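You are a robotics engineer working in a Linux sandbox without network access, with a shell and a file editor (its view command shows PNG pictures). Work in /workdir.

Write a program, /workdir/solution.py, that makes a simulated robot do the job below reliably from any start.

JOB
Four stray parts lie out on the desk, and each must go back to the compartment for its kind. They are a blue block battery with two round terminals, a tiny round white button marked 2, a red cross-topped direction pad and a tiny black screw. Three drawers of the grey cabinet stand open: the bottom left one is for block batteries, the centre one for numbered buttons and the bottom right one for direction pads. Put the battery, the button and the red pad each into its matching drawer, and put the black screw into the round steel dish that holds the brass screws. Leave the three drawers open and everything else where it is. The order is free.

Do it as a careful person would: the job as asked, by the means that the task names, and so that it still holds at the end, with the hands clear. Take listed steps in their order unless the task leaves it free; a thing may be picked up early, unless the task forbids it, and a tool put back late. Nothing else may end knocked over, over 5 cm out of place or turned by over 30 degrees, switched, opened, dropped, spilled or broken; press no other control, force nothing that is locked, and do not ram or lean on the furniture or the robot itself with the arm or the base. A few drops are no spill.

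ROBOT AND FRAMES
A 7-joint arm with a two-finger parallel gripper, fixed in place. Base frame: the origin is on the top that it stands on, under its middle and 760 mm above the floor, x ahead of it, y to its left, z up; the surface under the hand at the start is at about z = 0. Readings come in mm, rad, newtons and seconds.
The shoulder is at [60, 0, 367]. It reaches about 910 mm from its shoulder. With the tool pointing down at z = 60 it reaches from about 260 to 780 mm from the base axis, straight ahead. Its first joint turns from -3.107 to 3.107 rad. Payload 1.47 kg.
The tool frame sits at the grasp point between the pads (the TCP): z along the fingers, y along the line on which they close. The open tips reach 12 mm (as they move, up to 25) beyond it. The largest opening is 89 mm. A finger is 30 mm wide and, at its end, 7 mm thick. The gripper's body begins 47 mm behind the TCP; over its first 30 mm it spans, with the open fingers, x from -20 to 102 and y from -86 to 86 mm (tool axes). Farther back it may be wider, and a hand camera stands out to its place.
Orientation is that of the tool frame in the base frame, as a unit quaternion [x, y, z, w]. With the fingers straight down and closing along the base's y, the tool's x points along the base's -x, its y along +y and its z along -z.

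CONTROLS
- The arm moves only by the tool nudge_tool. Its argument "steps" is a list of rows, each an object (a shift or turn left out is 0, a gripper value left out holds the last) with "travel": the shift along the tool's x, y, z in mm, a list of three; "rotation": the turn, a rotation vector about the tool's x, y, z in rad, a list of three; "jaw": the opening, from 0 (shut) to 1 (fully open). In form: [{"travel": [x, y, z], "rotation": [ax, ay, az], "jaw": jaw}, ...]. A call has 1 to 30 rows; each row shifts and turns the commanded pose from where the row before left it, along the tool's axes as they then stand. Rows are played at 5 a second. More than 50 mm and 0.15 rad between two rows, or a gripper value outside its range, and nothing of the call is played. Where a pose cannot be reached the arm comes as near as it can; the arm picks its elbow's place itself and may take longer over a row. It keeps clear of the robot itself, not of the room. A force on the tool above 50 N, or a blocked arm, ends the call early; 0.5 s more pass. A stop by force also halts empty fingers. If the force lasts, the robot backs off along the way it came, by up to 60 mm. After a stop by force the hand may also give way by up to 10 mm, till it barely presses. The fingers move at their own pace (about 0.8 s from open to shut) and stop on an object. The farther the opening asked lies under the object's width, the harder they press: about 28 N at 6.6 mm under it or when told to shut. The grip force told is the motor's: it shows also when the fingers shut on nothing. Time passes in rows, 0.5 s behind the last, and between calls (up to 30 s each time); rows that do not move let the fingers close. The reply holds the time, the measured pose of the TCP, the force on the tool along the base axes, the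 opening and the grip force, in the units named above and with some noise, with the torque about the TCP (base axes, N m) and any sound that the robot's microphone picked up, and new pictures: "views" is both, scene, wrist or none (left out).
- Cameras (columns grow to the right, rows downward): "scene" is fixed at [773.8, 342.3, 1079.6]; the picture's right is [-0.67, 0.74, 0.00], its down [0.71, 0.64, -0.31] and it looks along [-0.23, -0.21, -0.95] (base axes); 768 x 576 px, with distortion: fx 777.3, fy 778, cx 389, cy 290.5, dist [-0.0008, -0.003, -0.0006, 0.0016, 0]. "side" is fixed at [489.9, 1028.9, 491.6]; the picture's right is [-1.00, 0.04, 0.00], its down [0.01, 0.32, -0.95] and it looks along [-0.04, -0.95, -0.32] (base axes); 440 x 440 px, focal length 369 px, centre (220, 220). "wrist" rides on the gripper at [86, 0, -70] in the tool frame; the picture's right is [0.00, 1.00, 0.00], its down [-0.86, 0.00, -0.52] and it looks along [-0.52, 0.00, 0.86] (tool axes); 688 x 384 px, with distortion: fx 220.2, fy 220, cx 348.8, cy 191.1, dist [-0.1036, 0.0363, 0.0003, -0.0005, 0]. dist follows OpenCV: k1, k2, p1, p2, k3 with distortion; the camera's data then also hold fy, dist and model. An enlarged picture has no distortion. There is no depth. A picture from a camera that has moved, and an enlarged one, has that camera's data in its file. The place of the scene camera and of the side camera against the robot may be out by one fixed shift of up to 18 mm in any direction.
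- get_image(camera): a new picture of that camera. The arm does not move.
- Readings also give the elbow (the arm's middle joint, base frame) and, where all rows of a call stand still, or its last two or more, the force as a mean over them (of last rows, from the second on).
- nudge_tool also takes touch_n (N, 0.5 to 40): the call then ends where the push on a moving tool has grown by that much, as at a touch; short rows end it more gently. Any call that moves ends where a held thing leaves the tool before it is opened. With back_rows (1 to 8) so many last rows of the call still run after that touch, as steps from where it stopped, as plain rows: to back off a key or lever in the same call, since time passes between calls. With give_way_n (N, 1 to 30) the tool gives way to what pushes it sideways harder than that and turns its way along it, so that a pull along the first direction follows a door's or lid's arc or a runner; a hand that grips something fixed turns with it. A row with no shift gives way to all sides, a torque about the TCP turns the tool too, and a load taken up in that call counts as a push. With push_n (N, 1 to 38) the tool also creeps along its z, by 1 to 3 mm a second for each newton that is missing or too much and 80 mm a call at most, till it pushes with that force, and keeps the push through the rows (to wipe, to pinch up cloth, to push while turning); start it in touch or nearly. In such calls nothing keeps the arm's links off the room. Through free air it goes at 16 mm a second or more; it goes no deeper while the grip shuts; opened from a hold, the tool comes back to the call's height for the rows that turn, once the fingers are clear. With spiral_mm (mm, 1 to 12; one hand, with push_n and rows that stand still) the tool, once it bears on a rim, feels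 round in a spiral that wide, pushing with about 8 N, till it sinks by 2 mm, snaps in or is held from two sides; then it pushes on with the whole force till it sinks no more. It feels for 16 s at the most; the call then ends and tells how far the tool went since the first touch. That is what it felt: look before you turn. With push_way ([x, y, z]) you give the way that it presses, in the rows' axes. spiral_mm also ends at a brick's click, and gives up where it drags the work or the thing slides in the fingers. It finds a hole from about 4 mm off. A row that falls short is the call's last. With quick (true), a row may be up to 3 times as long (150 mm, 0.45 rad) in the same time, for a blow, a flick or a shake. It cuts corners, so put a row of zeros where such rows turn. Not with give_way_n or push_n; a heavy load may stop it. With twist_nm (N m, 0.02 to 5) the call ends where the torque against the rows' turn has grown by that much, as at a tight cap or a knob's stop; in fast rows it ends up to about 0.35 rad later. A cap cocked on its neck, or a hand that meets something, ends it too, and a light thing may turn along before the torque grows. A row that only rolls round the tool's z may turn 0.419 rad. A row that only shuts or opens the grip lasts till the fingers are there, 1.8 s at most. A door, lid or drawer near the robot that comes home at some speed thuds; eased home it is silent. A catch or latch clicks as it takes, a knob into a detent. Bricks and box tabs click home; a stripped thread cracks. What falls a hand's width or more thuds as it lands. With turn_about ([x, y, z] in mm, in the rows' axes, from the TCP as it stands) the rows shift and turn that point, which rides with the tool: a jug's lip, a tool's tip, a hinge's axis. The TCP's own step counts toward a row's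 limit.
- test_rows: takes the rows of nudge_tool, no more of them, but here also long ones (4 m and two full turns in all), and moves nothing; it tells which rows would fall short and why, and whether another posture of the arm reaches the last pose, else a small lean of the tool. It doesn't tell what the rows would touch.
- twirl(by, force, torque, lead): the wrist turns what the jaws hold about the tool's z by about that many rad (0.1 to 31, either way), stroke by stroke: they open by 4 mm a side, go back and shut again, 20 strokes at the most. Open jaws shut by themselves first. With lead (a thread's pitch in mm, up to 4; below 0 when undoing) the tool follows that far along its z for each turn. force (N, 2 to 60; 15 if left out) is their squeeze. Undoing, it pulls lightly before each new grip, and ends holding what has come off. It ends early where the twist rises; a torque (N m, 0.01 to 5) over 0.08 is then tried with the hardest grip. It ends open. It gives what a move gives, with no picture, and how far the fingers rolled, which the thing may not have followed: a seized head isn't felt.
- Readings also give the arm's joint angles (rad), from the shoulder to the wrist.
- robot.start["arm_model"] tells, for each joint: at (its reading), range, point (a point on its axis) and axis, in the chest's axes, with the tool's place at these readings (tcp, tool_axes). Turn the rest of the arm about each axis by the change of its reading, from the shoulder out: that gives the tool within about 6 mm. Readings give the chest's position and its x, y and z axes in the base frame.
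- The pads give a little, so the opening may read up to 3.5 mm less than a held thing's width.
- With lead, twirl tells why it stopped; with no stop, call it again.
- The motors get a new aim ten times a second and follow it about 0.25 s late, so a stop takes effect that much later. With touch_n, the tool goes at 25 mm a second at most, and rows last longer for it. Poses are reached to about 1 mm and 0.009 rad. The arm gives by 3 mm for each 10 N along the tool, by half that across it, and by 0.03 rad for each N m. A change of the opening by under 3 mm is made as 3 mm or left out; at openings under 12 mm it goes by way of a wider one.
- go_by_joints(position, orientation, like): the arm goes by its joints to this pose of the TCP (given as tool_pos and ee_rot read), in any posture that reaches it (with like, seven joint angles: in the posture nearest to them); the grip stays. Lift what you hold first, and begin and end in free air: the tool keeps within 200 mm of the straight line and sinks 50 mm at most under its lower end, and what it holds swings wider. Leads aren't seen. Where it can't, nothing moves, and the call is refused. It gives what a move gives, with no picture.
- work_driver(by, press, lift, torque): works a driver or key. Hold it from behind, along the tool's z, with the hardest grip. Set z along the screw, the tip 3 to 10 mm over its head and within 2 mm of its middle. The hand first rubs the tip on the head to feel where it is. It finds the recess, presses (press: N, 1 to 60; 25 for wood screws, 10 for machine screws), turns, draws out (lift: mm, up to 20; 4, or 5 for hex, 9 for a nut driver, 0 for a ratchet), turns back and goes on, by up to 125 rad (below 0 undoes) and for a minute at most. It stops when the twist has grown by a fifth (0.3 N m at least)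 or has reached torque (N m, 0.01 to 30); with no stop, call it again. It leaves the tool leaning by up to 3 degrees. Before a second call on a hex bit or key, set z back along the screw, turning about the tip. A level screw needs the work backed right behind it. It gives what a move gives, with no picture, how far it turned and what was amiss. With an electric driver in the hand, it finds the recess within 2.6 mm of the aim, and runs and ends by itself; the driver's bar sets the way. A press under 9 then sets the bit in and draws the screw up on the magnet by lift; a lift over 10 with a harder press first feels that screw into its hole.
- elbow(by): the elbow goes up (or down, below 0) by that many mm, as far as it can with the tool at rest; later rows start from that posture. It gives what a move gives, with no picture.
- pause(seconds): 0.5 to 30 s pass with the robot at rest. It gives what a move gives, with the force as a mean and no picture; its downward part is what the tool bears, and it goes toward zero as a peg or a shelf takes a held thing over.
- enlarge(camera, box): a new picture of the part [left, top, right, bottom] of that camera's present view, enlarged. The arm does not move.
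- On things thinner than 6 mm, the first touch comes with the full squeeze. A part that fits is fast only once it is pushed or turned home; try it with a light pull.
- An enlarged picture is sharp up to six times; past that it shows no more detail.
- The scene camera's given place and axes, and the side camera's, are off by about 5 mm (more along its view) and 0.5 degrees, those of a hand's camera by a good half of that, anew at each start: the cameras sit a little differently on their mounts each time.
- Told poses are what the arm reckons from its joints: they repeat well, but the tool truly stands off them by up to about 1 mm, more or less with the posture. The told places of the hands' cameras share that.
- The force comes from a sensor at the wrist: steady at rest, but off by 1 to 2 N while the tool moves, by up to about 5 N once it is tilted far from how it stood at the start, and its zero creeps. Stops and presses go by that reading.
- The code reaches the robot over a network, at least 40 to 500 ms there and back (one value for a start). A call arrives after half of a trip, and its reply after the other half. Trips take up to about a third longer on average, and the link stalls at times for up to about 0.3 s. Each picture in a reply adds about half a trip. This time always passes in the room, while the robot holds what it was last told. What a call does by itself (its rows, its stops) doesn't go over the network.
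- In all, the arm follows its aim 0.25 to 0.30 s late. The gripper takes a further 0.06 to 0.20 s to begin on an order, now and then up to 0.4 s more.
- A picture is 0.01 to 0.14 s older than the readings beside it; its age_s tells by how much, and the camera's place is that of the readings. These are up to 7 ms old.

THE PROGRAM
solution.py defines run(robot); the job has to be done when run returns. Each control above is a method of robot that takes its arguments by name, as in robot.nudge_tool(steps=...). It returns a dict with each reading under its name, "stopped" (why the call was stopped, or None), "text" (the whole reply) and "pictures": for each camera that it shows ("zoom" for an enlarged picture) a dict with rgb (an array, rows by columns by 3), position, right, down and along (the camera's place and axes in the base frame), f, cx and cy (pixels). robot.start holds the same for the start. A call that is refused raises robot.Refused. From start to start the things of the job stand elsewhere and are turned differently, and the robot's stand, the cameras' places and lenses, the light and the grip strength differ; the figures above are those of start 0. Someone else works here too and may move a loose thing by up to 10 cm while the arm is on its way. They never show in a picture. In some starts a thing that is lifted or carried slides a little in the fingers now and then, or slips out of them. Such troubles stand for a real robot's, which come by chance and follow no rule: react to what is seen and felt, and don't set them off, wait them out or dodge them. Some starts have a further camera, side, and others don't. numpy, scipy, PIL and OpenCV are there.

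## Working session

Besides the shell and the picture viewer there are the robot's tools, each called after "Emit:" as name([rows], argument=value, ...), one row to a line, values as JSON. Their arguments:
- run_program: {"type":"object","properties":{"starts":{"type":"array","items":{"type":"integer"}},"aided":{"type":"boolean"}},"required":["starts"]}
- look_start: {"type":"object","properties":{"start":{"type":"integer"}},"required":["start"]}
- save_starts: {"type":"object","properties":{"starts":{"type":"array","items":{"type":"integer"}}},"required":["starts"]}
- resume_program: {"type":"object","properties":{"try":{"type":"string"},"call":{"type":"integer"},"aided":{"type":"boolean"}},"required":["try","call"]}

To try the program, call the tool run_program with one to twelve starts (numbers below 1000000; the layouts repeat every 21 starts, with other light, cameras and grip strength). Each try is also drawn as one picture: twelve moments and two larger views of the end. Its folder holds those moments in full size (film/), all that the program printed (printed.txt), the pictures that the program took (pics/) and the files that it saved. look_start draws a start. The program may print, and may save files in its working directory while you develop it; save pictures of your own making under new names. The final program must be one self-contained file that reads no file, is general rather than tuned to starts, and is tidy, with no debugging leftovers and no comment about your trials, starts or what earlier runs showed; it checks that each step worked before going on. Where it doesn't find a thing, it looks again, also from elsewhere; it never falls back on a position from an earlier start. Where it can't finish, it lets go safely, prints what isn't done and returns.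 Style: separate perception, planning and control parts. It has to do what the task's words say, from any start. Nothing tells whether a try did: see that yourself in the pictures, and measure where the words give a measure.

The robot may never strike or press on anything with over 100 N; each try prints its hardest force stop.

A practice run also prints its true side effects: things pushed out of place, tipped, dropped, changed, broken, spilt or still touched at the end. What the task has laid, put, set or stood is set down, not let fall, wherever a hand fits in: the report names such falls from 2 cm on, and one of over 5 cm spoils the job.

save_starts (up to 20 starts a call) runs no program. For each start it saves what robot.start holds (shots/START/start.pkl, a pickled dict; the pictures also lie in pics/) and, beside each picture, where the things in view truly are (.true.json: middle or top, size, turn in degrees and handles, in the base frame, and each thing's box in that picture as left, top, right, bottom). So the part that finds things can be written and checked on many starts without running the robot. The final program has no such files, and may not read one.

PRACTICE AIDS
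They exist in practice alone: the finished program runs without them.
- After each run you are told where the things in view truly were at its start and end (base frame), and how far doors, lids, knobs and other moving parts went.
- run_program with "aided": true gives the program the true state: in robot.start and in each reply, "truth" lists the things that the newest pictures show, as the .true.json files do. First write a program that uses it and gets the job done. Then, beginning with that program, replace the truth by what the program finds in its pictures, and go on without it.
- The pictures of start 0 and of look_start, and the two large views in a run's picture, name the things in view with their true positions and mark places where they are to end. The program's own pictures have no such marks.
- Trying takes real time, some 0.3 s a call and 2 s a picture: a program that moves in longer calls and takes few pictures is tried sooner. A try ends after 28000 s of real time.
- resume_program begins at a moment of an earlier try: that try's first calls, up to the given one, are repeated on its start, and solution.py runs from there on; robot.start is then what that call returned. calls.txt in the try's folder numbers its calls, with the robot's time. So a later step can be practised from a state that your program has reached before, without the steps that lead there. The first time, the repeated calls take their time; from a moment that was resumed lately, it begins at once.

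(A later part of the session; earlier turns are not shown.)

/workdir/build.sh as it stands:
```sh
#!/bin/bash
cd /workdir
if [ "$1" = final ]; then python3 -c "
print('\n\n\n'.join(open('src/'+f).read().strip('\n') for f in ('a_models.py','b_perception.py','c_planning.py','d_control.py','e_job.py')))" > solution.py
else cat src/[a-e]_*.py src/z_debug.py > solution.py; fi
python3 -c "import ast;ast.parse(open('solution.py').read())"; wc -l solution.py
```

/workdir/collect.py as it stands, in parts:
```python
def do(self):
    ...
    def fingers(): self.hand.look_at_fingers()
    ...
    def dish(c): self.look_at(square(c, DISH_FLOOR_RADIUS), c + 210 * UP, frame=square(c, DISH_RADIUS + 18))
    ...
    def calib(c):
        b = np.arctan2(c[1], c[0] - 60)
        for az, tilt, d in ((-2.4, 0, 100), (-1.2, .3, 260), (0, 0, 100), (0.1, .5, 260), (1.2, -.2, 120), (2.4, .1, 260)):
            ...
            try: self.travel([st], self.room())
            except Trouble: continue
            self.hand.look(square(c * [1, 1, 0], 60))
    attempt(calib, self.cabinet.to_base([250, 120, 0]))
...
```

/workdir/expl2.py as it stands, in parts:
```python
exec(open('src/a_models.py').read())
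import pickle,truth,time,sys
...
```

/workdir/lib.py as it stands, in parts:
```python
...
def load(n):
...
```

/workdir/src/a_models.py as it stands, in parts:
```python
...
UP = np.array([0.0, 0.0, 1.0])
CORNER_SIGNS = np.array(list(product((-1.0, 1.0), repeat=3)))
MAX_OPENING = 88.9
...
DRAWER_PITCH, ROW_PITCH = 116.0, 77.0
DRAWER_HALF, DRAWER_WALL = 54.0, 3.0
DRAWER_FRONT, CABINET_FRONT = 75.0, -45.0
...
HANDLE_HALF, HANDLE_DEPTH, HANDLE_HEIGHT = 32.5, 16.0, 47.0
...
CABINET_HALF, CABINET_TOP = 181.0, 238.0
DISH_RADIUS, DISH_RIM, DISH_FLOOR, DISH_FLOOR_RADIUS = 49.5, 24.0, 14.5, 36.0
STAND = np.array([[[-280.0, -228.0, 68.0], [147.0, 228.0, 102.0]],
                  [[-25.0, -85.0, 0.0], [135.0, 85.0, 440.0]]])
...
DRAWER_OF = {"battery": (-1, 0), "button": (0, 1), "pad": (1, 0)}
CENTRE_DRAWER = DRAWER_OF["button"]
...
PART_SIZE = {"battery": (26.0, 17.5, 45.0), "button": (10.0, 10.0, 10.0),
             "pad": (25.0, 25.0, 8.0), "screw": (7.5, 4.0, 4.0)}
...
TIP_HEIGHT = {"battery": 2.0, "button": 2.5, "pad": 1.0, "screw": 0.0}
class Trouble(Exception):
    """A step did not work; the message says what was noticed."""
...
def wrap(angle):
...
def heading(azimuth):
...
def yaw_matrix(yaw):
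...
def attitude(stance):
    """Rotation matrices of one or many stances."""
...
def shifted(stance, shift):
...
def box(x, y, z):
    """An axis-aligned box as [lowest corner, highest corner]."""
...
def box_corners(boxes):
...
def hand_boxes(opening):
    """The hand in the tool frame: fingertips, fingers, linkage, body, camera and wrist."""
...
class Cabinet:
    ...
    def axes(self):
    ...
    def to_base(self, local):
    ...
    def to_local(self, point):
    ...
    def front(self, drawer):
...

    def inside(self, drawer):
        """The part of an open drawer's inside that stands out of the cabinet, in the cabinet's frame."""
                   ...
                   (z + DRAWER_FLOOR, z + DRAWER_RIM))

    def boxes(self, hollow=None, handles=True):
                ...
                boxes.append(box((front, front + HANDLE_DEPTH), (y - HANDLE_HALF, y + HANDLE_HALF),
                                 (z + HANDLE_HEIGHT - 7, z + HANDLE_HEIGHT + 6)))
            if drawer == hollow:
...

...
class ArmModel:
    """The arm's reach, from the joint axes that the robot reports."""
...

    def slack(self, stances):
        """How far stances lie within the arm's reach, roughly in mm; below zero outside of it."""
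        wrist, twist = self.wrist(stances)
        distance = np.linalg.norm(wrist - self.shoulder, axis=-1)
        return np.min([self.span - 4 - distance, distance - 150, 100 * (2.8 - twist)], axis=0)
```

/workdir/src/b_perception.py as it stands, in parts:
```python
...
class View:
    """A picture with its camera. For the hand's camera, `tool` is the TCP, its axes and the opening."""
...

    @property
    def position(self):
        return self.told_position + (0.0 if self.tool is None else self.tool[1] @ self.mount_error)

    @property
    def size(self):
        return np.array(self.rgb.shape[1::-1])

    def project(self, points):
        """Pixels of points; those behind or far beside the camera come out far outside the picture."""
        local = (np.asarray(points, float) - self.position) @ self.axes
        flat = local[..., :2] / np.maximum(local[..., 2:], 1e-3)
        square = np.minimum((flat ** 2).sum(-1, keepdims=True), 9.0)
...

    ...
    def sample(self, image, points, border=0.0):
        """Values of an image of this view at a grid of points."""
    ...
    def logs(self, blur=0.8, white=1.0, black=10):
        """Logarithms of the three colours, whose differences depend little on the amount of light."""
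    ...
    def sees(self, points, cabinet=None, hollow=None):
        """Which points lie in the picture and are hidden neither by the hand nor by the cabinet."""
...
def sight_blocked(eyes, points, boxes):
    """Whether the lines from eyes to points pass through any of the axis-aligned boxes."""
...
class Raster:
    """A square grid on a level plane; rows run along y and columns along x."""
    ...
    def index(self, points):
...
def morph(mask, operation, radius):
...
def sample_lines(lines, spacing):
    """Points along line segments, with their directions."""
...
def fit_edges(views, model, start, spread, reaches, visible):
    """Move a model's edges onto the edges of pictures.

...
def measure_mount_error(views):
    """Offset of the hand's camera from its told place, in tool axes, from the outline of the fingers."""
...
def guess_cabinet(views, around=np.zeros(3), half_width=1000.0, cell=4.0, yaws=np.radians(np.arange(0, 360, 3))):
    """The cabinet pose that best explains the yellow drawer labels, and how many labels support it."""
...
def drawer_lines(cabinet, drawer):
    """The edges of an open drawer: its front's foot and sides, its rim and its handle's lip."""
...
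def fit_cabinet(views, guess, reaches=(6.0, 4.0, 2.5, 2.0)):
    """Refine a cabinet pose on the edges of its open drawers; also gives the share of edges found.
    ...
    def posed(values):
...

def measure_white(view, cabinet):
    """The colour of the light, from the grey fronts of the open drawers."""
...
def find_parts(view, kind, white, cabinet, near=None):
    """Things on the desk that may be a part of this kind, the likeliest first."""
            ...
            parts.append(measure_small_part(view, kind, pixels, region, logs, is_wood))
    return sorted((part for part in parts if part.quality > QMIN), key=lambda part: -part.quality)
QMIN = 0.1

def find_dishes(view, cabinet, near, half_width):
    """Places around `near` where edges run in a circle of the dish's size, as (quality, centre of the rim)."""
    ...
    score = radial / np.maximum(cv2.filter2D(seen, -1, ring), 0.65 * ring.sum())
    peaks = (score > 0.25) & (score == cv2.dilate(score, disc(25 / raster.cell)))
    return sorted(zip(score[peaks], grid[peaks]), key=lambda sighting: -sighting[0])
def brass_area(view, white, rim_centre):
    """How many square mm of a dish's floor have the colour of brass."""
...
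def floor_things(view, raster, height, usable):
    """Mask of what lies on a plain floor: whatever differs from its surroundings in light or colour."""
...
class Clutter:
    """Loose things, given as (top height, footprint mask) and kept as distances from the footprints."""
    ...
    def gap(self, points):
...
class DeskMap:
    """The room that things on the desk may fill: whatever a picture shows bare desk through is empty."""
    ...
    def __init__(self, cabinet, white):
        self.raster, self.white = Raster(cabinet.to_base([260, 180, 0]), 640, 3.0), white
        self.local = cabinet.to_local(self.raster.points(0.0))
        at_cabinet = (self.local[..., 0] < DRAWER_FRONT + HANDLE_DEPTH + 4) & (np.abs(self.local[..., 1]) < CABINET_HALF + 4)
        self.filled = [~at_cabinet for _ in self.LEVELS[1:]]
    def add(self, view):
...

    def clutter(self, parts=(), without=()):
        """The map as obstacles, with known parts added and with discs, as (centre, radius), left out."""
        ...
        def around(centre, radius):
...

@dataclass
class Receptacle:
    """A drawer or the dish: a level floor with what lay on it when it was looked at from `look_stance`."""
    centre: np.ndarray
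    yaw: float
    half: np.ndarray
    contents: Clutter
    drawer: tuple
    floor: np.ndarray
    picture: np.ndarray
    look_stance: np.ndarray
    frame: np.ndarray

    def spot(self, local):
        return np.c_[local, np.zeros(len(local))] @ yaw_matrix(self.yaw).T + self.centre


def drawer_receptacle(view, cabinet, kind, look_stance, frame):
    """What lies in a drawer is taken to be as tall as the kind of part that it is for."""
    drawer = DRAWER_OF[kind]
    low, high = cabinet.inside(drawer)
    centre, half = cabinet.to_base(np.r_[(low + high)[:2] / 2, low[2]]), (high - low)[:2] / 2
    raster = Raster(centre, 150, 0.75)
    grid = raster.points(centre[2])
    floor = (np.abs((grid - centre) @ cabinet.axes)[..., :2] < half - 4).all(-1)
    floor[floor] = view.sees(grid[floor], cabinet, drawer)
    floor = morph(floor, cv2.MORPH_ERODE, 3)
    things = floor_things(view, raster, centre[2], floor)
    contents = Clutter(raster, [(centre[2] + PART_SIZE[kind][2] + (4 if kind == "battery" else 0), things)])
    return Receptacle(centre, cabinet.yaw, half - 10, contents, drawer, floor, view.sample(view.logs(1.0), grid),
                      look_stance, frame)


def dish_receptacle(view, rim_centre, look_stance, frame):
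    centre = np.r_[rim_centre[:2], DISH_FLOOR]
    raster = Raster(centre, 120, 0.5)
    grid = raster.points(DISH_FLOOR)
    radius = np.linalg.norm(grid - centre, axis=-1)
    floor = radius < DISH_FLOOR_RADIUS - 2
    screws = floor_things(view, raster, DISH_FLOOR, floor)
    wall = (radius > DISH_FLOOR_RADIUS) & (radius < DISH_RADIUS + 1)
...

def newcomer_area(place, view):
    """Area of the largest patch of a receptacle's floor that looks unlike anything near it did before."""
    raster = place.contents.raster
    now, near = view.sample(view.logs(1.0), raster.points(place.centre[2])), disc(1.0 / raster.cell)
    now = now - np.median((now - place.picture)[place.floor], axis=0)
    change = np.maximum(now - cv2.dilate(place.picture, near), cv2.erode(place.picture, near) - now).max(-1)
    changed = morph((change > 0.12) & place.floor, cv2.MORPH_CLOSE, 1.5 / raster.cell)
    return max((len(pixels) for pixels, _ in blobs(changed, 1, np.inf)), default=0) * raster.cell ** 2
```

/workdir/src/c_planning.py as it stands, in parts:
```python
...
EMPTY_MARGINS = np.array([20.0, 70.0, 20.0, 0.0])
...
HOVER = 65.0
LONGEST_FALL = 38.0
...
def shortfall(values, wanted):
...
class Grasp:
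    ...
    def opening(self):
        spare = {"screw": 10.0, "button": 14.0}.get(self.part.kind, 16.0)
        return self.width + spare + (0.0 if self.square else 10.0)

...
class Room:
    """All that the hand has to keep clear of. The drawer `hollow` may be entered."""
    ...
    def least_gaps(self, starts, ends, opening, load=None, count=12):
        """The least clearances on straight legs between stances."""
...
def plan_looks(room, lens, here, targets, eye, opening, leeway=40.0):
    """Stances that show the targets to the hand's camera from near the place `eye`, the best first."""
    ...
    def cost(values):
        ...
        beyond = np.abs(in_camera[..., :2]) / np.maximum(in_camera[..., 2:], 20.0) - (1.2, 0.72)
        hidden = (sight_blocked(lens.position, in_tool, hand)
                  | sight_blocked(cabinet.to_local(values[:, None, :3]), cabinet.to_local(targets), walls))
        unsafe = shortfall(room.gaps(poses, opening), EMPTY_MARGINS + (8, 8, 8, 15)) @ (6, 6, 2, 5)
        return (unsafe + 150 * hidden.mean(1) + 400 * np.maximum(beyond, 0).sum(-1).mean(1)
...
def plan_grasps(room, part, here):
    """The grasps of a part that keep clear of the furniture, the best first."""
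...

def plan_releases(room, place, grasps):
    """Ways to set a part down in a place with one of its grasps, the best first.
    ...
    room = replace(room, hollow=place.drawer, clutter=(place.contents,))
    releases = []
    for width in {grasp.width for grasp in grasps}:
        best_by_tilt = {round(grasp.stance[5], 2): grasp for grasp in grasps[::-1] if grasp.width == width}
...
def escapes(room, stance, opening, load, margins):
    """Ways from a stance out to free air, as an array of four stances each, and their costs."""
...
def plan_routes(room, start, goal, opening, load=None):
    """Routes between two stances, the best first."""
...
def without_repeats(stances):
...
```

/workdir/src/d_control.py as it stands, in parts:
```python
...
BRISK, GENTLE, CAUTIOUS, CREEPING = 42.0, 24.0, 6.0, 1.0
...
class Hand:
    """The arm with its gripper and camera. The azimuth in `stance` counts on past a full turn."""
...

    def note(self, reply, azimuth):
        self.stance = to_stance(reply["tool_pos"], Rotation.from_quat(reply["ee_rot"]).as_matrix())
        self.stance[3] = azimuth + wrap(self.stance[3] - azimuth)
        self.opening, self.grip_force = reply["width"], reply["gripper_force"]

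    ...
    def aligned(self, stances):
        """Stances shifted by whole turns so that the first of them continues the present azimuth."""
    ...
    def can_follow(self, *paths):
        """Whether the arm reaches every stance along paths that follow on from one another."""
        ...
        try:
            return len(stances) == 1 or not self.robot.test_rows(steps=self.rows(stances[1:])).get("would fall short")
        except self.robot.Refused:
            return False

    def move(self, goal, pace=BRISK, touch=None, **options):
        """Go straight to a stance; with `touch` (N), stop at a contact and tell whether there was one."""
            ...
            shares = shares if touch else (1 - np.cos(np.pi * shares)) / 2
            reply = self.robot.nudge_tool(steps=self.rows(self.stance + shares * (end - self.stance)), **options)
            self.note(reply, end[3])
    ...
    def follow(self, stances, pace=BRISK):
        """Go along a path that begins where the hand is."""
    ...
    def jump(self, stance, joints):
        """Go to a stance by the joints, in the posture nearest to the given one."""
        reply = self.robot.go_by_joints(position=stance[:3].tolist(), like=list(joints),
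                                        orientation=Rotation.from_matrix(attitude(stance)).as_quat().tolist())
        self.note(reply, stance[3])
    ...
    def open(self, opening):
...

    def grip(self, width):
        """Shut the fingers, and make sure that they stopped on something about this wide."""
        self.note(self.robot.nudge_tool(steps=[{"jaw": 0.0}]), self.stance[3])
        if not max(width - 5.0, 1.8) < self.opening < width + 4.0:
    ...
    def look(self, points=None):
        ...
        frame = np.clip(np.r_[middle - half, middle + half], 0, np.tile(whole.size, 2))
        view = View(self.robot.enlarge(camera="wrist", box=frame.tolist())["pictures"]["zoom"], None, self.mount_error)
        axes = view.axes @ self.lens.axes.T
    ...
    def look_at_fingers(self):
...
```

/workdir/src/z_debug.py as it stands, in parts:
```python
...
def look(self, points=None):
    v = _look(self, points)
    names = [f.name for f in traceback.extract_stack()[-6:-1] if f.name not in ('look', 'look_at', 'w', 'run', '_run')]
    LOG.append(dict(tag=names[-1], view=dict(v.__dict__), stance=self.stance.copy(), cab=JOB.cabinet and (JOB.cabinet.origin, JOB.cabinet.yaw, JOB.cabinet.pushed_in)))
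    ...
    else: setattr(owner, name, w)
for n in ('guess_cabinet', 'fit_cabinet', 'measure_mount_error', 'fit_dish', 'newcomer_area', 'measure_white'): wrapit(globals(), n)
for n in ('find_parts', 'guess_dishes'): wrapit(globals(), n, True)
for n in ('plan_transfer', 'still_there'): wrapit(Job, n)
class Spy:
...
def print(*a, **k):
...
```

View /workdir/v/m.png

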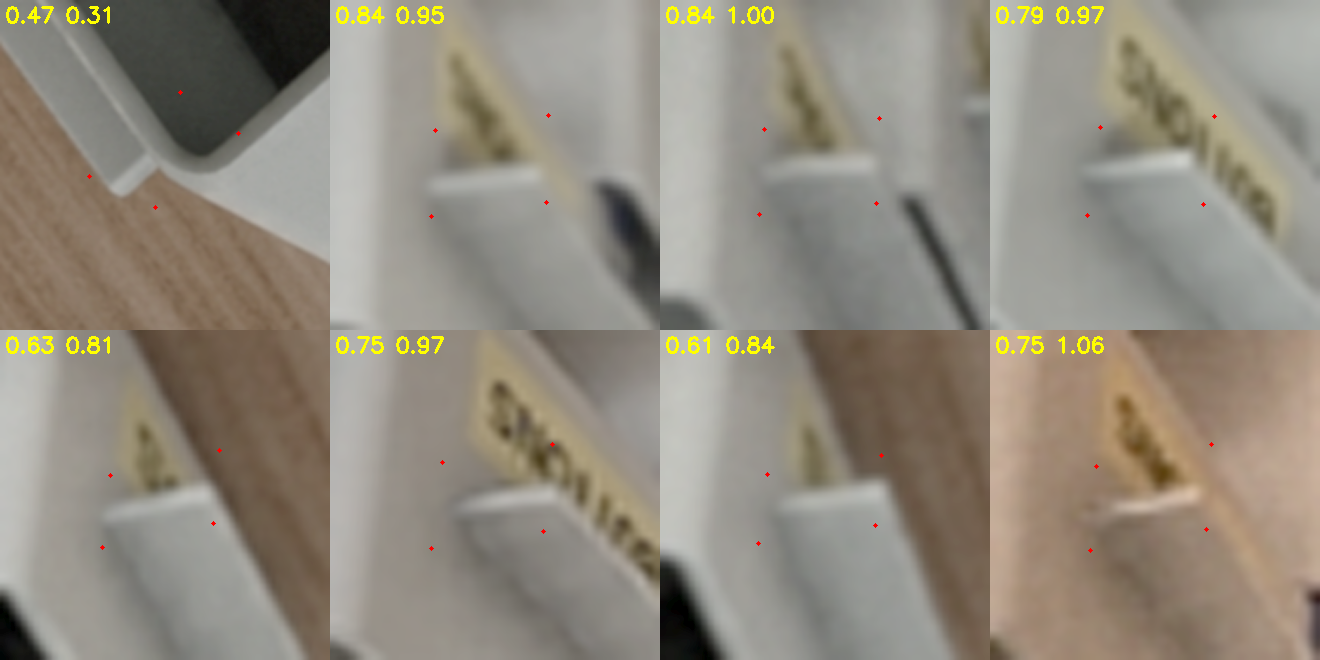

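```bash
cd /workdir && python3 - <<'E'
s=open('src/a_models.py').read()
a=s.index("    def slack(self")
s=s[:a]+'''    def slack(self, stances):
        """How far stances lie within the arm's reach: 30 is at ease, and below zero is out of it."""
        wrist, twist = self.wrist(stances)
        offset = wrist - self.shoulder
        outer = self.span - 4 - np.linalg.norm(offset, axis=-1)
        inner = (np.linalg.norm(offset[..., :2], axis=-1) - 145) / 4
        return np.min([outer, inner, 30 * (2.8 - twist)], axis=0)
'''
s=s.replace("(z + HANDLE_HEIGHT - 7, z + HANDLE_HEIGHT + 6)","(z + HANDLE_HEIGHT - 5, z + HANDLE_HEIGHT + 4)")
s=s.replace('''    def inside(self, drawer):''','''    def overhangs(self, point):
        """Whether a place on the desk lies under the centre drawer or close before it."""
        x, y, _ = self.to_local(point)
        return x < self.front(CENTRE_DRAWER) + HANDLE_DEPTH + 15 and abs(y) < DRAWER_PITCH - DRAWER_HALF

    def inside(self, drawer):''')
open('src/a_models.py','w').write(s)

s=open('src/b_perception.py').read()
s=s.replace("part.quality > QMIN), key=lambda part: -part.quality)\nQMIN = 0.1","part.quality > 0.25), key=lambda part: -part.quality)")
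s=s.replace("peaks = (score > 0.25)","peaks = (score > 0.42)")
s=s.replace('''def measure_white(''','''def measure_push(view, cabinet):
    """How far the centre drawer has been pushed in."""
    def fit(start):
        points, directions = sample_lines(drawer_lines(replace(cabinet, pushed_in=start), CENTRE_DRAWER)[:3], 3.0)

        def model(_, values):
            return cabinet.to_base(points - [values[0] - start, 0, 0]), directions @ cabinet.axes.T

        def visible(_, edges, values):
            return view.sees(edges, replace(cabinet, pushed_in=values[0]))

        return fit_edges([view], model, [start], np.array([10.0]), (5.0, 3.0, 2.5), visible)

    return float(max((fit(start) for start in np.arange(0.0, 121.0, 10.0)), key=lambda result: result[1])[0][0])


def measure_white(''')
a=s.index("@dataclass\nclass Receptacle");b=s.index("def newcomer_area")
s=s[:a]+'''@dataclass
class Snapshot:
    """The floor of a drawer or of the dish as it looked from `stance`, in a picture framing `frame`."""
    stance: np.ndarray
    frame: np.ndarray
    floor: np.ndarray
    picture: np.ndarray


@dataclass
class Place:
    """A level floor to set a part down on, within `half` of its centre, and what already lies there."""
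    name: str
    centre: np.ndarray
    yaw: float
    half: np.ndarray
    contents: Clutter
    snapshot: Snapshot = None
    drawer: tuple = None

    def spot(self, local):
        return np.c_[local, np.zeros(len(local))] @ yaw_matrix(self.yaw).T + self.centre


def drawer_place(view, cabinet, kind, stance, frame):
    """What lies in a drawer is taken to be as tall as the kind of part that it is for."""
    drawer = DRAWER_OF[kind]
    low, high = cabinet.inside(drawer)
    centre, half = cabinet.to_base(np.r_[(low + high)[:2] / 2, low[2]]), (high - low)[:2] / 2
    raster = Raster(centre, 150, 0.75)
    grid = raster.points(centre[2])
    floor = (np.abs((grid - centre) @ cabinet.axes)[..., :2] < half - 4).all(-1)
    floor[floor] = view.sees(grid[floor], cabinet, drawer)
    floor = morph(floor, cv2.MORPH_ERODE, 3)
    things = floor_things(view, raster, centre[2], floor)
    contents = Clutter(raster, [(centre[2] + PART_SIZE[kind][2] + (4 if kind == "battery" else 0), things)])
    snapshot = Snapshot(stance, frame, floor, view.sample(view.logs(1.0), grid))
    return Place("drawer", centre, cabinet.yaw, half - 10, contents, snapshot, drawer)


def dish_place(view, rim_centre, stance, frame):
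    centre = np.r_[rim_centre[:2], DISH_FLOOR]
    raster = Raster(centre, 120, 0.5)
    grid = raster.points(DISH_FLOOR)
    radius = np.linalg.norm(grid - centre, axis=-1)
    screws = floor_things(view, raster, DISH_FLOOR, radius < DISH_FLOOR_RADIUS - 2)
    wall = (radius > DISH_FLOOR_RADIUS) & (radius < DISH_RADIUS + 1)
    contents = Clutter(raster, [(DISH_FLOOR + 3, screws), (DISH_RIM, wall)])
    snapshot = Snapshot(stance, frame, radius < DISH_FLOOR_RADIUS + 4, view.sample(view.logs(1.0), grid))
    return Place("dish", centre, 0.0, np.full(2, 18.0), contents, snapshot)


def open_place(clutter, cabinet):
    """A bare stretch of the desk before the cabinet."""
    local = np.array(list(product(range(190, 281, 10), range(-120, 161, 10), [0.0])))
    spots = cabinet.to_base(local)
    elbow_room = np.minimum(clutter.gap(spots), 70.0) - 0.1 * np.linalg.norm(local - [210, 0, 0], axis=1)
    return Place("desk", spots[elbow_room.argmax()], cabinet.yaw, np.full(2, 10.0), clutter)


'''+s[b:]
s=s.replace('''    """Area of the largest patch of a receptacle's floor that looks unlike anything near it did before."""
    raster = place.contents.raster
''','''    """Area of the largest patch of a place's floor that looks unlike anything near it did before."""
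    raster, before, floor = place.contents.raster, place.snapshot.picture, place.snapshot.floor
''').replace("np.median((now - place.picture)[place.floor], axis=0)","np.median((now - before)[floor], axis=0)").replace("cv2.dilate(place.picture, near), cv2.erode(place.picture, near)","cv2.dilate(before, near), cv2.erode(before, near)").replace("(change > 0.12) & place.floor","(change > 0.12) & floor")
open('src/b_perception.py','w').write(s)

s=open('src/c_planning.py').read()
s=s.replace('''        hidden = (sight_blocked(lens.position, in_tool, hand)
''','''        hidden = (sight_blocked(lens.position, in_tool, hand) | sight_blocked(values[:, None, :3], targets, STAND)
''')
s=s.replace("EMPTY_MARGINS + (8, 8, 8, 15)) @ (6, 6, 2, 5)","EMPTY_MARGINS + (8, 8, 8, 22)) @ (6, 6, 2, 4)")
s=s.replace('spare = {"screw": 10.0, "button": 14.0}.get(self.part.kind, 16.0)\n        return self.width + spare + (0.0 if self.square else 10.0)','return self.width + (16.0 if self.square else 26.0)')
s=s.replace('''def plan_releases(room''','''def plan_handle_grips(room, travel):
    """Stances that hold the centre drawer's handle by its ends and are clear over a slide inward, the best first."""
    cabinet, grips = room.cabinet, []
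    tips = box_corners(hand_boxes(2 * HANDLE_HALF)[:2]).reshape(-1, 3)
    for tilt in np.radians(np.r_[35:86:5, -35:-86:-5]):
        stance = np.array([0.0, 0.0, 0.0, cabinet.yaw + np.pi * (tilt > 0), 0.0, tilt])
        corners = tips @ attitude(stance).T @ cabinet.axes
        x, _, z = corners[corners[:, 0].argmin()]
        over_handle = 14.0 * (abs(tilt) / (np.pi / 2)) ** 3
        stance[:3] = cabinet.to_base([cabinet.front(CENTRE_DRAWER) + 3 - x, 0, ROW_PITCH + HANDLE_HEIGHT + over_handle - z])
        held = replace(room, cabinet=replace(cabinet, pushed_in=cabinet.pushed_in + max(travel, 0.0) + 12), handle_held=True)
        ends = [shifted(stance, -travel * cabinet.outward), shifted(stance, 45 * cabinet.outward)]
        gaps = held.least_gaps(np.array([stance, stance]), np.array(ends), MAX_OPENING, count=6).min(0)
        if gaps[0] > 4 and gaps[2] > 4 and gaps[3] > 2:
            grips.append((shortfall(gaps, (12, 0, 15, 30)) @ (3, 0, 2, 0.5) + 10 * abs(abs(tilt) - 1.1), stance))
    return [stance for _, stance in sorted(grips, key=lambda grip: grip[0])]


def plan_releases(room''')
open('src/c_planning.py','w').write(s)

s=open('src/d_control.py').read()
s=s.replace('''        self.opening, self.grip_force = reply["width"], reply["gripper_force"]''','''        self.opening, self.grip_force, self.joints = reply["width"], reply["gripper_force"], reply["joint angles"]''')
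s=s.replace('''    def grip(self, width):
        """Shut the fingers, and make sure that they stopped on something about this wide."""
        self.note(self.robot.nudge_tool(steps=[{"jaw": 0.0}]), self.stance[3])''','''    def grip(self, width, **options):
        """Shut the fingers, and make sure that they stopped on something about this wide."""
        self.note(self.robot.nudge_tool(steps=[{"jaw": 0.0}], **options), self.stance[3])''')
open('src/d_control.py','w').write(s)
E
cat > src/e_job.py <<'E'
# ======================================================================================================
# The job
# ======================================================================================================

# Patches of the desk to look over, as (x, y) in the cabinet's frame: where work goes on, then all around.
NEAR_PATCHES = [(390, -70), (180, -70), (170, 170), (170, 410), (390, 410), (390, 170)]
FAR_PATCHES = [(380, 640), (150, 640), (0, 330), (280, 290), (280, 50), (540, 50), (290, -200), (60, -270)]
PATCH_HALF = (125.0, 140.0)
ATTEMPTS = 6


def square(centre, half, height=0.0):
    """Corners and middle of a level square, optionally also at a height above it."""
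    offsets = np.r_[CORNER_SIGNS * [half, half, 0.5] + [0, 0, 0.5], [[0, 0, 0]]]
    return np.unique(centre + offsets * [1, 1, height], axis=0)


class Job:
    def __init__(self, robot):
        self.hand, self.arm = Hand(robot), ArmModel(robot.start)
        self.first_views = [View(picture) for picture in robot.start["pictures"].values()]
        self.cabinet = self.white = self.desk = None
        self.cabinet_views, self.calibrated = [], False
        self.sightings = {kind: [] for kind in PART_SIZE}
        self.dish_sightings = []
        self.last_seen = {}
        self.left = list(PART_SIZE)

    # ---- Getting about -------------------------------------------------------------------------------

    def room(self, target=None, without=(), hollow=None):
        """The room as it is known now; the part `target` and the discs `without` do not count as obstacles."""
        others = [self.sightings[kind][0] for kind in self.left
                  if self.sightings[kind] and (target is None or kind != target.kind)]
        if target is not None:
            without = [*without, (target.centre, target.radius + 5 + target.size[2] / 6)]
        return Room(self.arm, self.cabinet, (self.desk.clutter(others, without),), hollow)

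    def go_to_any(self, goals, room):
        """Go to the first of some stances that the arm can get to, and tell whether there was one."""
        for goal in goals[:5]:
            for route in islice(plan_routes(room, self.hand.stance, goal, self.hand.opening), 3):
                if self.hand.can_follow(route.stances):
                    self.hand.follow(route.stances)
                    return True
        return False

    def travel(self, goals, room):
        if self.hand.is_contorted:
            self.straighten()
        if not self.go_to_any(goals, room):
            self.straighten()
            if not self.go_to_any(goals, room):
                raise Trouble("no clear way leads there")

    def straighten(self):
        """Bring the arm into its plain posture. That swings the hand, so it is done high over the open desk."""
        hand, shoulder = self.hand, self.arm.shoulder * [1, 1, 0]
        towards = self.cabinet.to_base([290, 0, 0]) - shoulder
        bearing = np.arctan2(towards[1], towards[0])
        home = np.r_[shoulder + 380 * heading(bearing) + 390 * UP, bearing, 0.0, 0.0]
        azimuths = (hand.stance[3], *(bearing + np.array([0.0, 1.3, -1.3])))
        if not self.go_to_any([np.r_[home[:3], azimuth, 0.0, 0.0] for azimuth in azimuths], self.room()):
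            self.rise()
            hand.move(np.r_[hand.stance[:2], home[2], hand.stance[3:]])
        hand.jump(home, [bearing, -0.4, 0.0, 2.1, 0.0, 1.4, 0.0])

    def rise(self):
        """Get out of any tight place, to where the fingers may open."""
        ways, _ = escapes(self.room(), self.hand.stance, self.hand.opening, None, EMPTY_MARGINS + (22, 0, 0, 0))
        if len(ways):
            self.hand.follow(without_repeats(ways[0]), GENTLE)

    def face(self, bearing):
        """Look out in a direction from close by the robot, where nothing else can stand."""
        shoulder = self.arm.shoulder * [1, 1, 0]
        offset = self.hand.stance[:3] - shoulder
        present = np.arctan2(offset[1], offset[0])
        if self.hand.stance[2] > 340 and np.hypot(*offset[:2]) > 330:
            self.hand.move(np.r_[shoulder + 310 * heading(present) + self.hand.stance[2] * UP, self.hand.stance[3:]])
        for angle in np.linspace(present, bearing, int(abs(bearing - present) / 1.0) + 2)[1:]:
            stance = np.r_[shoulder + 385 * heading(angle) + 310 * UP, angle + np.pi + 0.4, 0.0, -0.55]
            self.hand.jump(stance, [angle, -0.7, 0.0, 2.3, 0.0, 0.6, 2.7])

    # ---- Finding things ------------------------------------------------------------------------------

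    def look(self, targets):
        view = self.hand.look(targets)
        self.desk.add(view)
        return view

    def look_at(self, targets, eye, leeway=40.0, hollow=None, frame=None):
        """Bring the camera to where it sees the targets from near `eye`, and take a picture of them or of `frame`."""
        room = self.room(hollow=hollow)
        self.travel(plan_looks(room, self.hand.lens, self.hand.stance, targets, eye, self.hand.opening, leeway), room)
        return self.look(targets if frame is None else frame)

    def find_cabinet(self):
        """Turn to where the first pictures suggest the cabinet is, and on round until it shows."""
        guess, _ = guess_cabinet(self.first_views, cell=6.0)
        likely = np.arctan2(guess.origin[1], guess.origin[0])
        bearings = np.clip(wrap(likely + np.array([0.0, 0.9, -0.9, 1.8, -1.8, 2.7, -2.7, 0.45, -0.45])), -2.7, 2.7)
        for bearing in [bearings[0], *sorted(bearings[1:], key=abs)]:
            self.face(bearing)
            guess, _ = guess_cabinet([self.hand.look()], cell=5.0)
            view = self.hand.look(guess.to_base(box_corners(box((-45, 95), (-190, 190), (0, 200)))))
            guess, labels = guess_cabinet([view], guess.origin, 320.0, 2.0, guess.yaw + np.radians(np.arange(-9, 10)))
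            cabinet, edges = fit_cabinet([view], guess, (9.0, 6.0, 4.0, 3.0))
            if labels > 3.0 and edges > 0.5:
                self.cabinet, self.white = cabinet, measure_white(view, cabinet)
                self.desk = DeskMap(cabinet, self.white)
                return
        raise Trouble("the cabinet was not found")

    def calibrate(self):
        """Measure how the camera sits on the hand, once its fingers show against a bright ground."""
        if not self.calibrated:
            error, share = measure_mount_error([self.hand.look_at_fingers()])
            if share > 0.8:
                self.hand.mount_error[:], self.calibrated = error, True

    def refit_cabinet(self, view):
        cabinet, edges = fit_cabinet([*self.cabinet_views, view], self.cabinet)
        if edges < 0.35:
            raise Trouble("the open drawers do not show where they were expected")
        self.cabinet = cabinet
        self.cabinet_views = [*self.cabinet_views[-8:], view]

    def note_sightings(self, view, near):
        """Keep, the likeliest first, whatever in a picture may be one of the stray parts or the dish."""
        for kind in self.left:
            known = sorted(find_parts(view, kind, self.white, self.cabinet, near) + self.sightings[kind],
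                           key=lambda part: -part.quality)
            self.sightings[kind] = [part for rank, part in enumerate(known)
                                    if all(np.linalg.norm(part.centre - other.centre) > 20 for other in known[:rank])]
        if "screw" in self.left:
            self.dish_sightings = sorted(find_dishes(view, self.cabinet, near, 450.0) + self.dish_sightings,
                                         key=lambda sighting: -sighting[0])

    def look_over(self, patch, height):
        corners = self.cabinet.to_base(np.r_[patch, 0.0] + np.unique(CORNER_SIGNS * [*PATCH_HALF, 0], axis=0))
        middle = corners.mean(0)
        view = self.look_at(np.r_[corners, [middle]], middle + height * UP, 70.0)
        self.calibrate()
        self.note_sightings(view, middle)
        return view

    def front_view(self):
        """A low view of the drawers, which also shows the nook under the centre one."""
        targets = self.cabinet.to_base([(75, y, z) for y in (-175, 175) for z in (0, 80)]
                                       + [(75, 0, 155), (-20, 0, 0), (-20, 0, 45), (140, 0, 0)])
        return self.look_at(targets, self.cabinet.to_base([300, 0, 175]))

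    def survey(self, patches, height):
        """Look over patches of the desk and into the nook, yielding each picture."""
        for patch in patches:
            try:
                if patch == "nook":
                    view = self.front_view()
                    self.note_sightings(view, self.cabinet.to_base([50, 0, 0]))
                else:
                    view = self.look_over(patch, height)
            except Trouble as trouble:
                print(f"could not look everywhere: {trouble}")
            else:
                yield view

    def searches(self, name):
        """Look for a thing in ever more places, giving the caller a turn before and after each picture."""
        yield
        patches = NEAR_PATCHES + ["nook"] + FAR_PATCHES
        if name in self.last_seen:
            x, y, _ = self.cabinet.to_local(self.last_seen[name])
            patches[:6] = sorted(NEAR_PATCHES, key=lambda patch: np.hypot(patch[0] - x, patch[1] - y))
            patches[:0] = [(max(x, 150), y)] + ["nook"] * bool(x < 220 and abs(y) < 200)
        yield from self.survey(patches, 330.0)

    def best_match(self, view, expected, place, least_quality=0.5):
        """The likeliest part of the expected kind in a picture; what lies in the dish is not a stray."""
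        for part in find_parts(view, expected.kind, self.white, self.cabinet, expected.centre):
            in_dish = place.name == "dish" and np.linalg.norm((part.centre - place.centre)[:2]) < DISH_RADIUS
            if part.quality > least_quality and not in_dish:
                return part
        return None

    def inspect(self, sighting, place):
        """Look closely at a sighting, or around it if nothing lies there; gives the part or None."""
        for _ in range(2):
            foot, eye = sighting.centre * [1, 1, 0], sighting.centre + 190 * UP
            if self.cabinet.overhangs(foot):
                eye = self.cabinet.to_base([230, self.cabinet.to_local(foot)[1] / 2, 150])
            frame = square(foot, 25 + 1.5 * sighting.radius, sighting.size[2])
            view = self.look_at(square(foot, sighting.radius, sighting.size[2]), eye, frame=frame)
            found = self.best_match(view, sighting, place)
            if found is not None:
                return found
            sighting = self.best_match(self.look(square(foot, 125.0)), sighting, place, 0.6)
            if sighting is None:
                break
        return None

    def locate(self, kind, place):
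        """The stray part of a kind, freshly measured from close by."""
        refuted = []
        for _ in self.searches(kind):
            while self.sightings[kind]:
                sighting = self.sightings[kind][0]
                if all(np.linalg.norm(sighting.centre - spot) > 12 for spot in refuted):
                    refuted.append(sighting.centre)
                    self.last_seen.setdefault(kind, sighting.centre)
                    try:
                        part = self.inspect(sighting, place)
                    except Trouble as trouble:
                        print(f"could not look everywhere: {trouble}")
                        part = None
                    if part is not None:
                        self.sightings[kind][0], self.last_seen[kind] = part, part.centre
                        return part
                self.sightings[kind].pop(0)
        raise Trouble("it was not found")

    def examine_drawer(self, kind):
        """Look into a part's drawer; gives it as a place."""
        drawer = DRAWER_OF[kind]
        low, high = self.cabinet.inside(drawer)
        corners = box_corners(np.array([low + [20, 8, 0], high - [8, 8, 0]]))
        targets = self.cabinet.to_base(corners[corners[:, 2] < low[2] + 1])
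        eye = self.cabinet.to_base([30, (low[1] + high[1]) / 2, low[2] + 250])
        frame = self.cabinet.to_base(box_corners(np.array([low - [0, 12, 0], high + [26, 12, 0]])))
        view = self.look_at(targets, eye, hollow=drawer, frame=frame)
        self.refit_cabinet(view)
        return drawer_place(view, self.cabinet, kind, self.hand.stance, frame)

    def inspect_dish(self, guess):
        """Look closely at what may be the dish with the brass screws, or around it; gives it as a place or None."""
        for _ in range(2):
            frame = square(guess, DISH_RADIUS + 22)
            view = self.look_at(square(guess, DISH_FLOOR_RADIUS), guess + 210 * UP, frame=frame)
            for quality, centre in find_dishes(view, self.cabinet, guess, 100.0):
                if quality > 0.5 and np.linalg.norm(centre - guess) < 20 and brass_area(view, self.white, centre) > 12:
                    self.dish_sightings.insert(0, (np.inf, centre))
                    return dish_place(view, centre, self.hand.stance, frame)
            nearby = find_dishes(self.look(square(guess, 160.0)), self.cabinet, guess, 220.0)
            if not nearby:
                break
            guess = nearby[0][1]
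        return None

    def examine_dish(self):
        """Find the dish and look into it; gives it as a place."""
        refuted = []
        for _ in self.searches("dish"):
            while self.dish_sightings:
                _, guess = self.dish_sightings.pop(0)
                if all(np.linalg.norm(guess - spot) > 25 for spot in refuted):
                    refuted.append(guess)
                    self.last_seen.setdefault("dish", guess)
                    try:
                        place = self.inspect_dish(guess)
                    except Trouble as trouble:
                        print(f"could not look everywhere: {trouble}")
                        place = None
                    if place is not None:
                        return place
        raise Trouble("the dish was not found")

    # ---- Handling parts ------------------------------------------------------------------------------

    def plan_transfer(self, part, place):
        """A release, the route to hover over its grasp and the route that carries the part; None if out of reach."""
        if self.hand.is_contorted:
            self.straighten()
        grasps = plan_grasps(self.room(part), part, self.hand.stance)
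        room = self.room()
        loaded = self.room(part, [(place.centre, DISH_RADIUS + 12)] if place.name == "dish" else [], place.drawer)
        loaded = replace(loaded, clutter=(*loaded.clutter, place.contents))
        for release in plan_releases(room, place, grasps)[:8]:
            grasp = release.grasp
            carries = list(islice(plan_routes(loaded, grasp.stance, release.stance, grasp.release_opening, grasp.load), 2))
            approaches = plan_routes(room, self.hand.stance, grasp.hover, grasp.opening) if carries else []
            for approach, carry in product(islice(approaches, 2), carries):
                if self.hand.can_follow(approach.stances, carry.stances):
                    return release, approach, carry
        return None

    def still_there(self, part, place):
        """From the hover: the shift of the part since it was measured, or None if it has been moved."""
        view = self.look(square(part.centre * [1, 1, 0], 18 + 1.5 * part.radius, part.size[2]))
        seen = self.best_match(view, part, place, 0.3)
        if view.sees(part.corners(), self.cabinet).mean() < 0.6:
            return np.zeros(3)
        if seen is None:
            return None
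        self.sightings[part.kind][0] = seen
        turned = 0.0 if part.is_round else abs(wrap(2 * (seen.yaw - part.yaw))) / 2
        shift = seen.centre - part.centre
        return shift if np.linalg.norm(shift) < 5.0 and turned < 0.25 and seen.size == part.size else None

    def close_in(self, grasp, shift):
        """From the hover, feel the way down to a part and grip it; a screw is taken with the tips on the desk."""
        hand, on_desk = self.hand, TIP_HEIGHT[grasp.part.kind] == 0
        goal = hand.aligned(shifted(grasp.stance, shift))[0]
        hover, along = hand.stance, attitude(goal)[:, 2]
        try:
            if hand.move(shifted(goal, -7 * along), CAUTIOUS, touch=4.0):
                raise Trouble("the fingers met something on the way down")
            touched = hand.move(shifted(goal, 3.0 * on_desk * along), CREEPING, touch=2.5)
            if (touched and hand.stance[2] > goal[2] + 2.5) or (on_desk and not touched):
                raise Trouble("the fingers did not get down beside it")
            hand.grip(grasp.width)
        except Trouble:
            if hand.grip_force > 5:
                hand.open(grasp.opening)
            hand.move(hover, GENTLE)
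            raise

    def carry(self, release, route, place):
        """Take the held part along a route and set it down; if that fails, bring it back to where it lay."""
        hand, grasp = self.hand, release.grasp
        way_out, way_in = np.split(hand.aligned(route.stances), [len(route.way_out)])
        way_out[:, :3] += hand.stance[:3] - way_out[0, :3]
        trail = [hand.stance]
        try:
            for goal in (*way_out[1:], way_in[0]):
                hand.move(goal, GENTLE)
                trail.append(goal)
            if place.name == "dish" and not self.dish_in_place(place):
                raise Trouble("the dish has been moved")
            for goal in way_in[1:]:
                if hand.move(goal, CAUTIOUS, touch=5.0):
                    if np.linalg.norm(hand.stance[:3] - way_in[-1, :3]) + release.fall > LONGEST_FALL + 4:
                        raise Trouble("the hand met something on the way in")
                    break
                trail.append(goal)
            else:
                hand.move(shifted(way_in[-1], -release.sink * UP), CREEPING, touch=2.5)
        except Dropped:
            raise
        except Trouble:
            for goal in trail[:0:-1]:
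                hand.move(goal, GENTLE)
            self.set_back(grasp, trail[0])
            raise
        hand.open(grasp.release_opening)
        for goal in way_in[::-1]:
            hand.move(goal, GENTLE)

    def set_back(self, grasp, stance):
        self.hand.move(shifted(stance, 8 * UP), GENTLE)
        self.hand.move(shifted(stance, -2 * UP), CREEPING, touch=2.5)
        self.hand.open(grasp.opening)
        self.hand.move(shifted(stance, -HOVER * attitude(stance)[:, 2]), GENTLE)

    def dish_in_place(self, place):
        dishes = find_dishes(self.look(square(place.centre, DISH_RADIUS + 22)), self.cabinet, place.centre, 100.0)
        return bool(dishes) and np.linalg.norm((dishes[0][1] - place.centre)[:2]) < 10

    def transfer(self, kind, place):
        """Find a part and take it to a place; tells whether a way was found to do so."""
        for _ in range(4):
            part = self.locate(kind, place)
            plan = self.plan_transfer(part, place)
            if plan is None:
                return False
            release, approach, route = plan
            self.hand.open(release.grasp.opening)
            self.hand.follow(approach.stances)
            shift = self.still_there(part, place)
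            if shift is not None:
                break
            self.free_hand()
        else:
            raise Trouble("it never lay where it had just been seen")
        self.close_in(release.grasp, shift)
        self.desk.forget(part)
        try:
            self.carry(release, route, place)
        except Dropped as trouble:
            print(f"{kind}: {trouble}")
        centre = release.grasp.load.posed(self.hand.stance)[0]
        self.last_seen[kind], self.sightings[kind] = centre, []
        if place.name == "desk":
            self.sightings[kind] = [replace(part, centre=np.r_[centre[:2], part.centre[2]])]
        self.free_hand()
        return True

    def free_hand(self):
        """Lower whatever is still held until it touches, get out into the open and spread the fingers."""
        hand = self.hand
        if hand.held_width is not None:
            opening, hand.held_width = hand.opening + 8, None
            hand.move(np.r_[hand.stance[:2], 20.0, hand.stance[3:]], CAUTIOUS, touch=3.0)
            hand.open(opening)
        if hand.opening < MAX_OPENING - 5:
            self.rise()
            hand.open(MAX_OPENING)

    def has_arrived(self, kind, place):
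        """Look into a place again from the same stance, for something that was not there before."""
        self.travel([place.snapshot.stance], self.room(hollow=place.drawer))
        area = newcomer_area(place, self.look(place.snapshot.frame))
        return area > 0.25 * PART_SIZE[kind][0] * PART_SIZE[kind][1]

    # ---- A part under the centre drawer --------------------------------------------------------------

    def slide_drawer(self, pushed_in):
        """Slide the centre drawer by its handle until it is pushed in so far, and look where it ended."""
        hand, outward, travel = self.hand, self.cabinet.outward, pushed_in - self.cabinet.pushed_in
        self.free_hand()
        grips = plan_handle_grips(self.room(), travel)
        self.travel([shifted(grip, 45 * outward) for grip in grips], self.room())
        try:
            hand.move(shifted(hand.stance, -45 * outward), CAUTIOUS, touch=3.0)
            hand.grip(2 * HANDLE_HALF, give_way_n=4.0)
            hand.move(shifted(hand.stance, -travel * outward), CAUTIOUS, give_way_n=6.0)
        except Trouble as trouble:
            print(f"centre drawer: {trouble}")
        hand.open(MAX_OPENING)
        hand.move(shifted(hand.stance, 45 * outward), GENTLE)
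        self.cabinet.pushed_in = min(self.cabinet.pushed_in, pushed_in)
        self.cabinet.pushed_in = measure_push(self.front_view(), self.cabinet)
        if abs(self.cabinet.pushed_in) < 6:
            self.cabinet.pushed_in = 0.0

    def reopen_drawer(self):
        for _ in range(3):
            if self.cabinet.pushed_in > 0:
                self.slide_drawer(0.0)

    def bring_into_the_open(self, kind):
        """Move a part that is hard to get at onto the bare desk, sliding the centre drawer aside if need be."""
        part = self.sightings[kind][0]
        place = open_place(self.room(part).clutter[0], self.cabinet)
        if not self.cabinet.overhangs(part.centre):
            self.transfer(kind, place)
            return
        try:
            depth = DRAWER_FRONT + HANDLE_DEPTH - self.cabinet.to_local(part.centre)[0]
            for pushed_in in sorted({min(depth + 45.0, 108.0), 108.0}):
                self.slide_drawer(pushed_in)
                if self.transfer(kind, place):
                    return
        finally:
            self.reopen_drawer()

    # ---- The whole job -------------------------------------------------------------------------------

    def put_away(self, kind):
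        """One attempt at a part; tells whether it now lies in its place."""
        self.free_hand()
        self.reopen_drawer()
        place = self.examine_drawer(kind) if kind in DRAWER_OF else self.examine_dish()
        if not self.transfer(kind, place):
            print(f"{kind}: it cannot be carried straight from where it lies")
            self.bring_into_the_open(kind)
            return False
        return self.has_arrived(kind, place)

    def do(self):
        self.find_cabinet()
        *self.cabinet_views, last_view = self.survey(NEAR_PATCHES + ["nook"], 380.0)
        self.refit_cabinet(last_view)
        for kind in list(self.left):
            for _ in range(ATTEMPTS):
                try:
                    if self.put_away(kind):
                        self.left.remove(kind)
                        print(f"{kind}: put away")
                        break
                except Trouble as trouble:
                    print(f"{kind}: {trouble}")
        self.free_hand()
        self.reopen_drawer()


def run(robot):
    job = Job(robot)
    try:
        job.do()
    except Trouble as trouble:
        print(f"stopped: {trouble}")
    undone = job.left + ["centre drawer is not fully open"] * bool(job.cabinet and job.cabinet.pushed_in > 0)
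    print("not done: " + ", ".join(undone) if undone else "all four parts are put away")
E
python3 - <<'E'
s=open('/workdir/src/d_control.py').read()
s=s.replace('''    def note(self, reply, azimuth):''','''    @property
    def is_contorted(self):
        """Whether the elbow has drifted far to one side."""
        return abs(self.joints[2]) > 0.9

    def call(self, control, **arguments):
        try:
            return getattr(self.robot, control)(**arguments)
        except self.robot.Refused as refusal:
            raise Trouble(f"the robot refused {control}: {refusal}") from refusal

    def note(self, reply, azimuth):''')
s=s.replace('self.robot.test_rows(steps=','self.call("test_rows", steps=').replace("        except self.robot.Refused:\n            return False","        except Trouble:\n            return False")
s=s.replace('self.robot.nudge_tool(steps=','self.call("nudge_tool", steps=').replace('self.robot.enlarge(camera=','self.call("enlarge", camera=')
s=s.replace('''self.robot.go_by_joints(position=stance[:3].tolist(), like=list(joints),
                                        orientation''','''self.call("go_by_joints", position=stance[:3].tolist(), like=list(joints),
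                          orientation''')
open('/workdir/src/d_control.py','w').write(s)
s=open('/workdir/src/b_perception.py').read()
s=s.replace('''    def clutter(self, parts=(), without=()):''','''    def forget(self, part):
        """Clear the room of a part that has been taken away."""
        distance = np.linalg.norm(self.raster.points(0.0)[..., :2] - part.centre[:2], axis=-1)
        for filled in self.filled:
            filled &= distance > part.radius + 3

    def clutter(self, parts=(), without=()):''')
s=s.replace("        self.local = cabinet.to_local(self.raster.points(0.0))\n        at_cabinet = (self.local[..., 0] < DRAWER_FRONT + HANDLE_DEPTH + 4) & (np.abs(self.local[..., 1]) < CABINET_HALF + 4)","        x, y, _ = np.moveaxis(cabinet.to_local(self.raster.points(0.0)), -1, 0)\n        at_cabinet = (x < DRAWER_FRONT + HANDLE_DEPTH + 4) & (np.abs(y) < CABINET_HALF + 4)")
open('/workdir/src/b_perception.py','w').write(s)
s=open('/workdir/src/c_planning.py').read()
s=s.replace('''    releases = []
    for width in {grasp.width for grasp in grasps}:''','''    releases = []
    for width in sorted({grasp.width for grasp in grasps}):''')
open('/workdir/src/c_planning.py','w').write(s)
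s=open('/workdir/src/z_debug.py').read()
s=s.replace("'fit_dish', ","'measure_push', 'brass_area', ").replace("'guess_dishes'","'find_dishes'").replace("Receptacle","Place").replace("('look', 'look_at', 'w', 'run', '_run')","('look', 'look_at', 'w', 'run', '_run', 'front_view')")
s=s.replace("for n in ('plan_transfer', 'still_there')","for n in ('plan_transfer', 'still_there', 'straighten')")
open('/workdir/src/z_debug.py','w').write(s)
E
./build.sh; cat > lg.sh <<'E'
#!/bin/bash
# lg.sh RUN [grep -v pattern]
d=$(python3 -c "
import glob,sys
a,_,b='$1'.partition('.');print(glob.glob('/workdir/runs/%03d_start%s'%(int(a),b or '*'))[0])")
grep -v "${2:-^$}" $d/log.txt | sed -e 's/  */ /g; s/\[ /[/g' | cut -c1-${3:-220}
E
chmod +x lg.sh
```

```text
1899 solution.py
```

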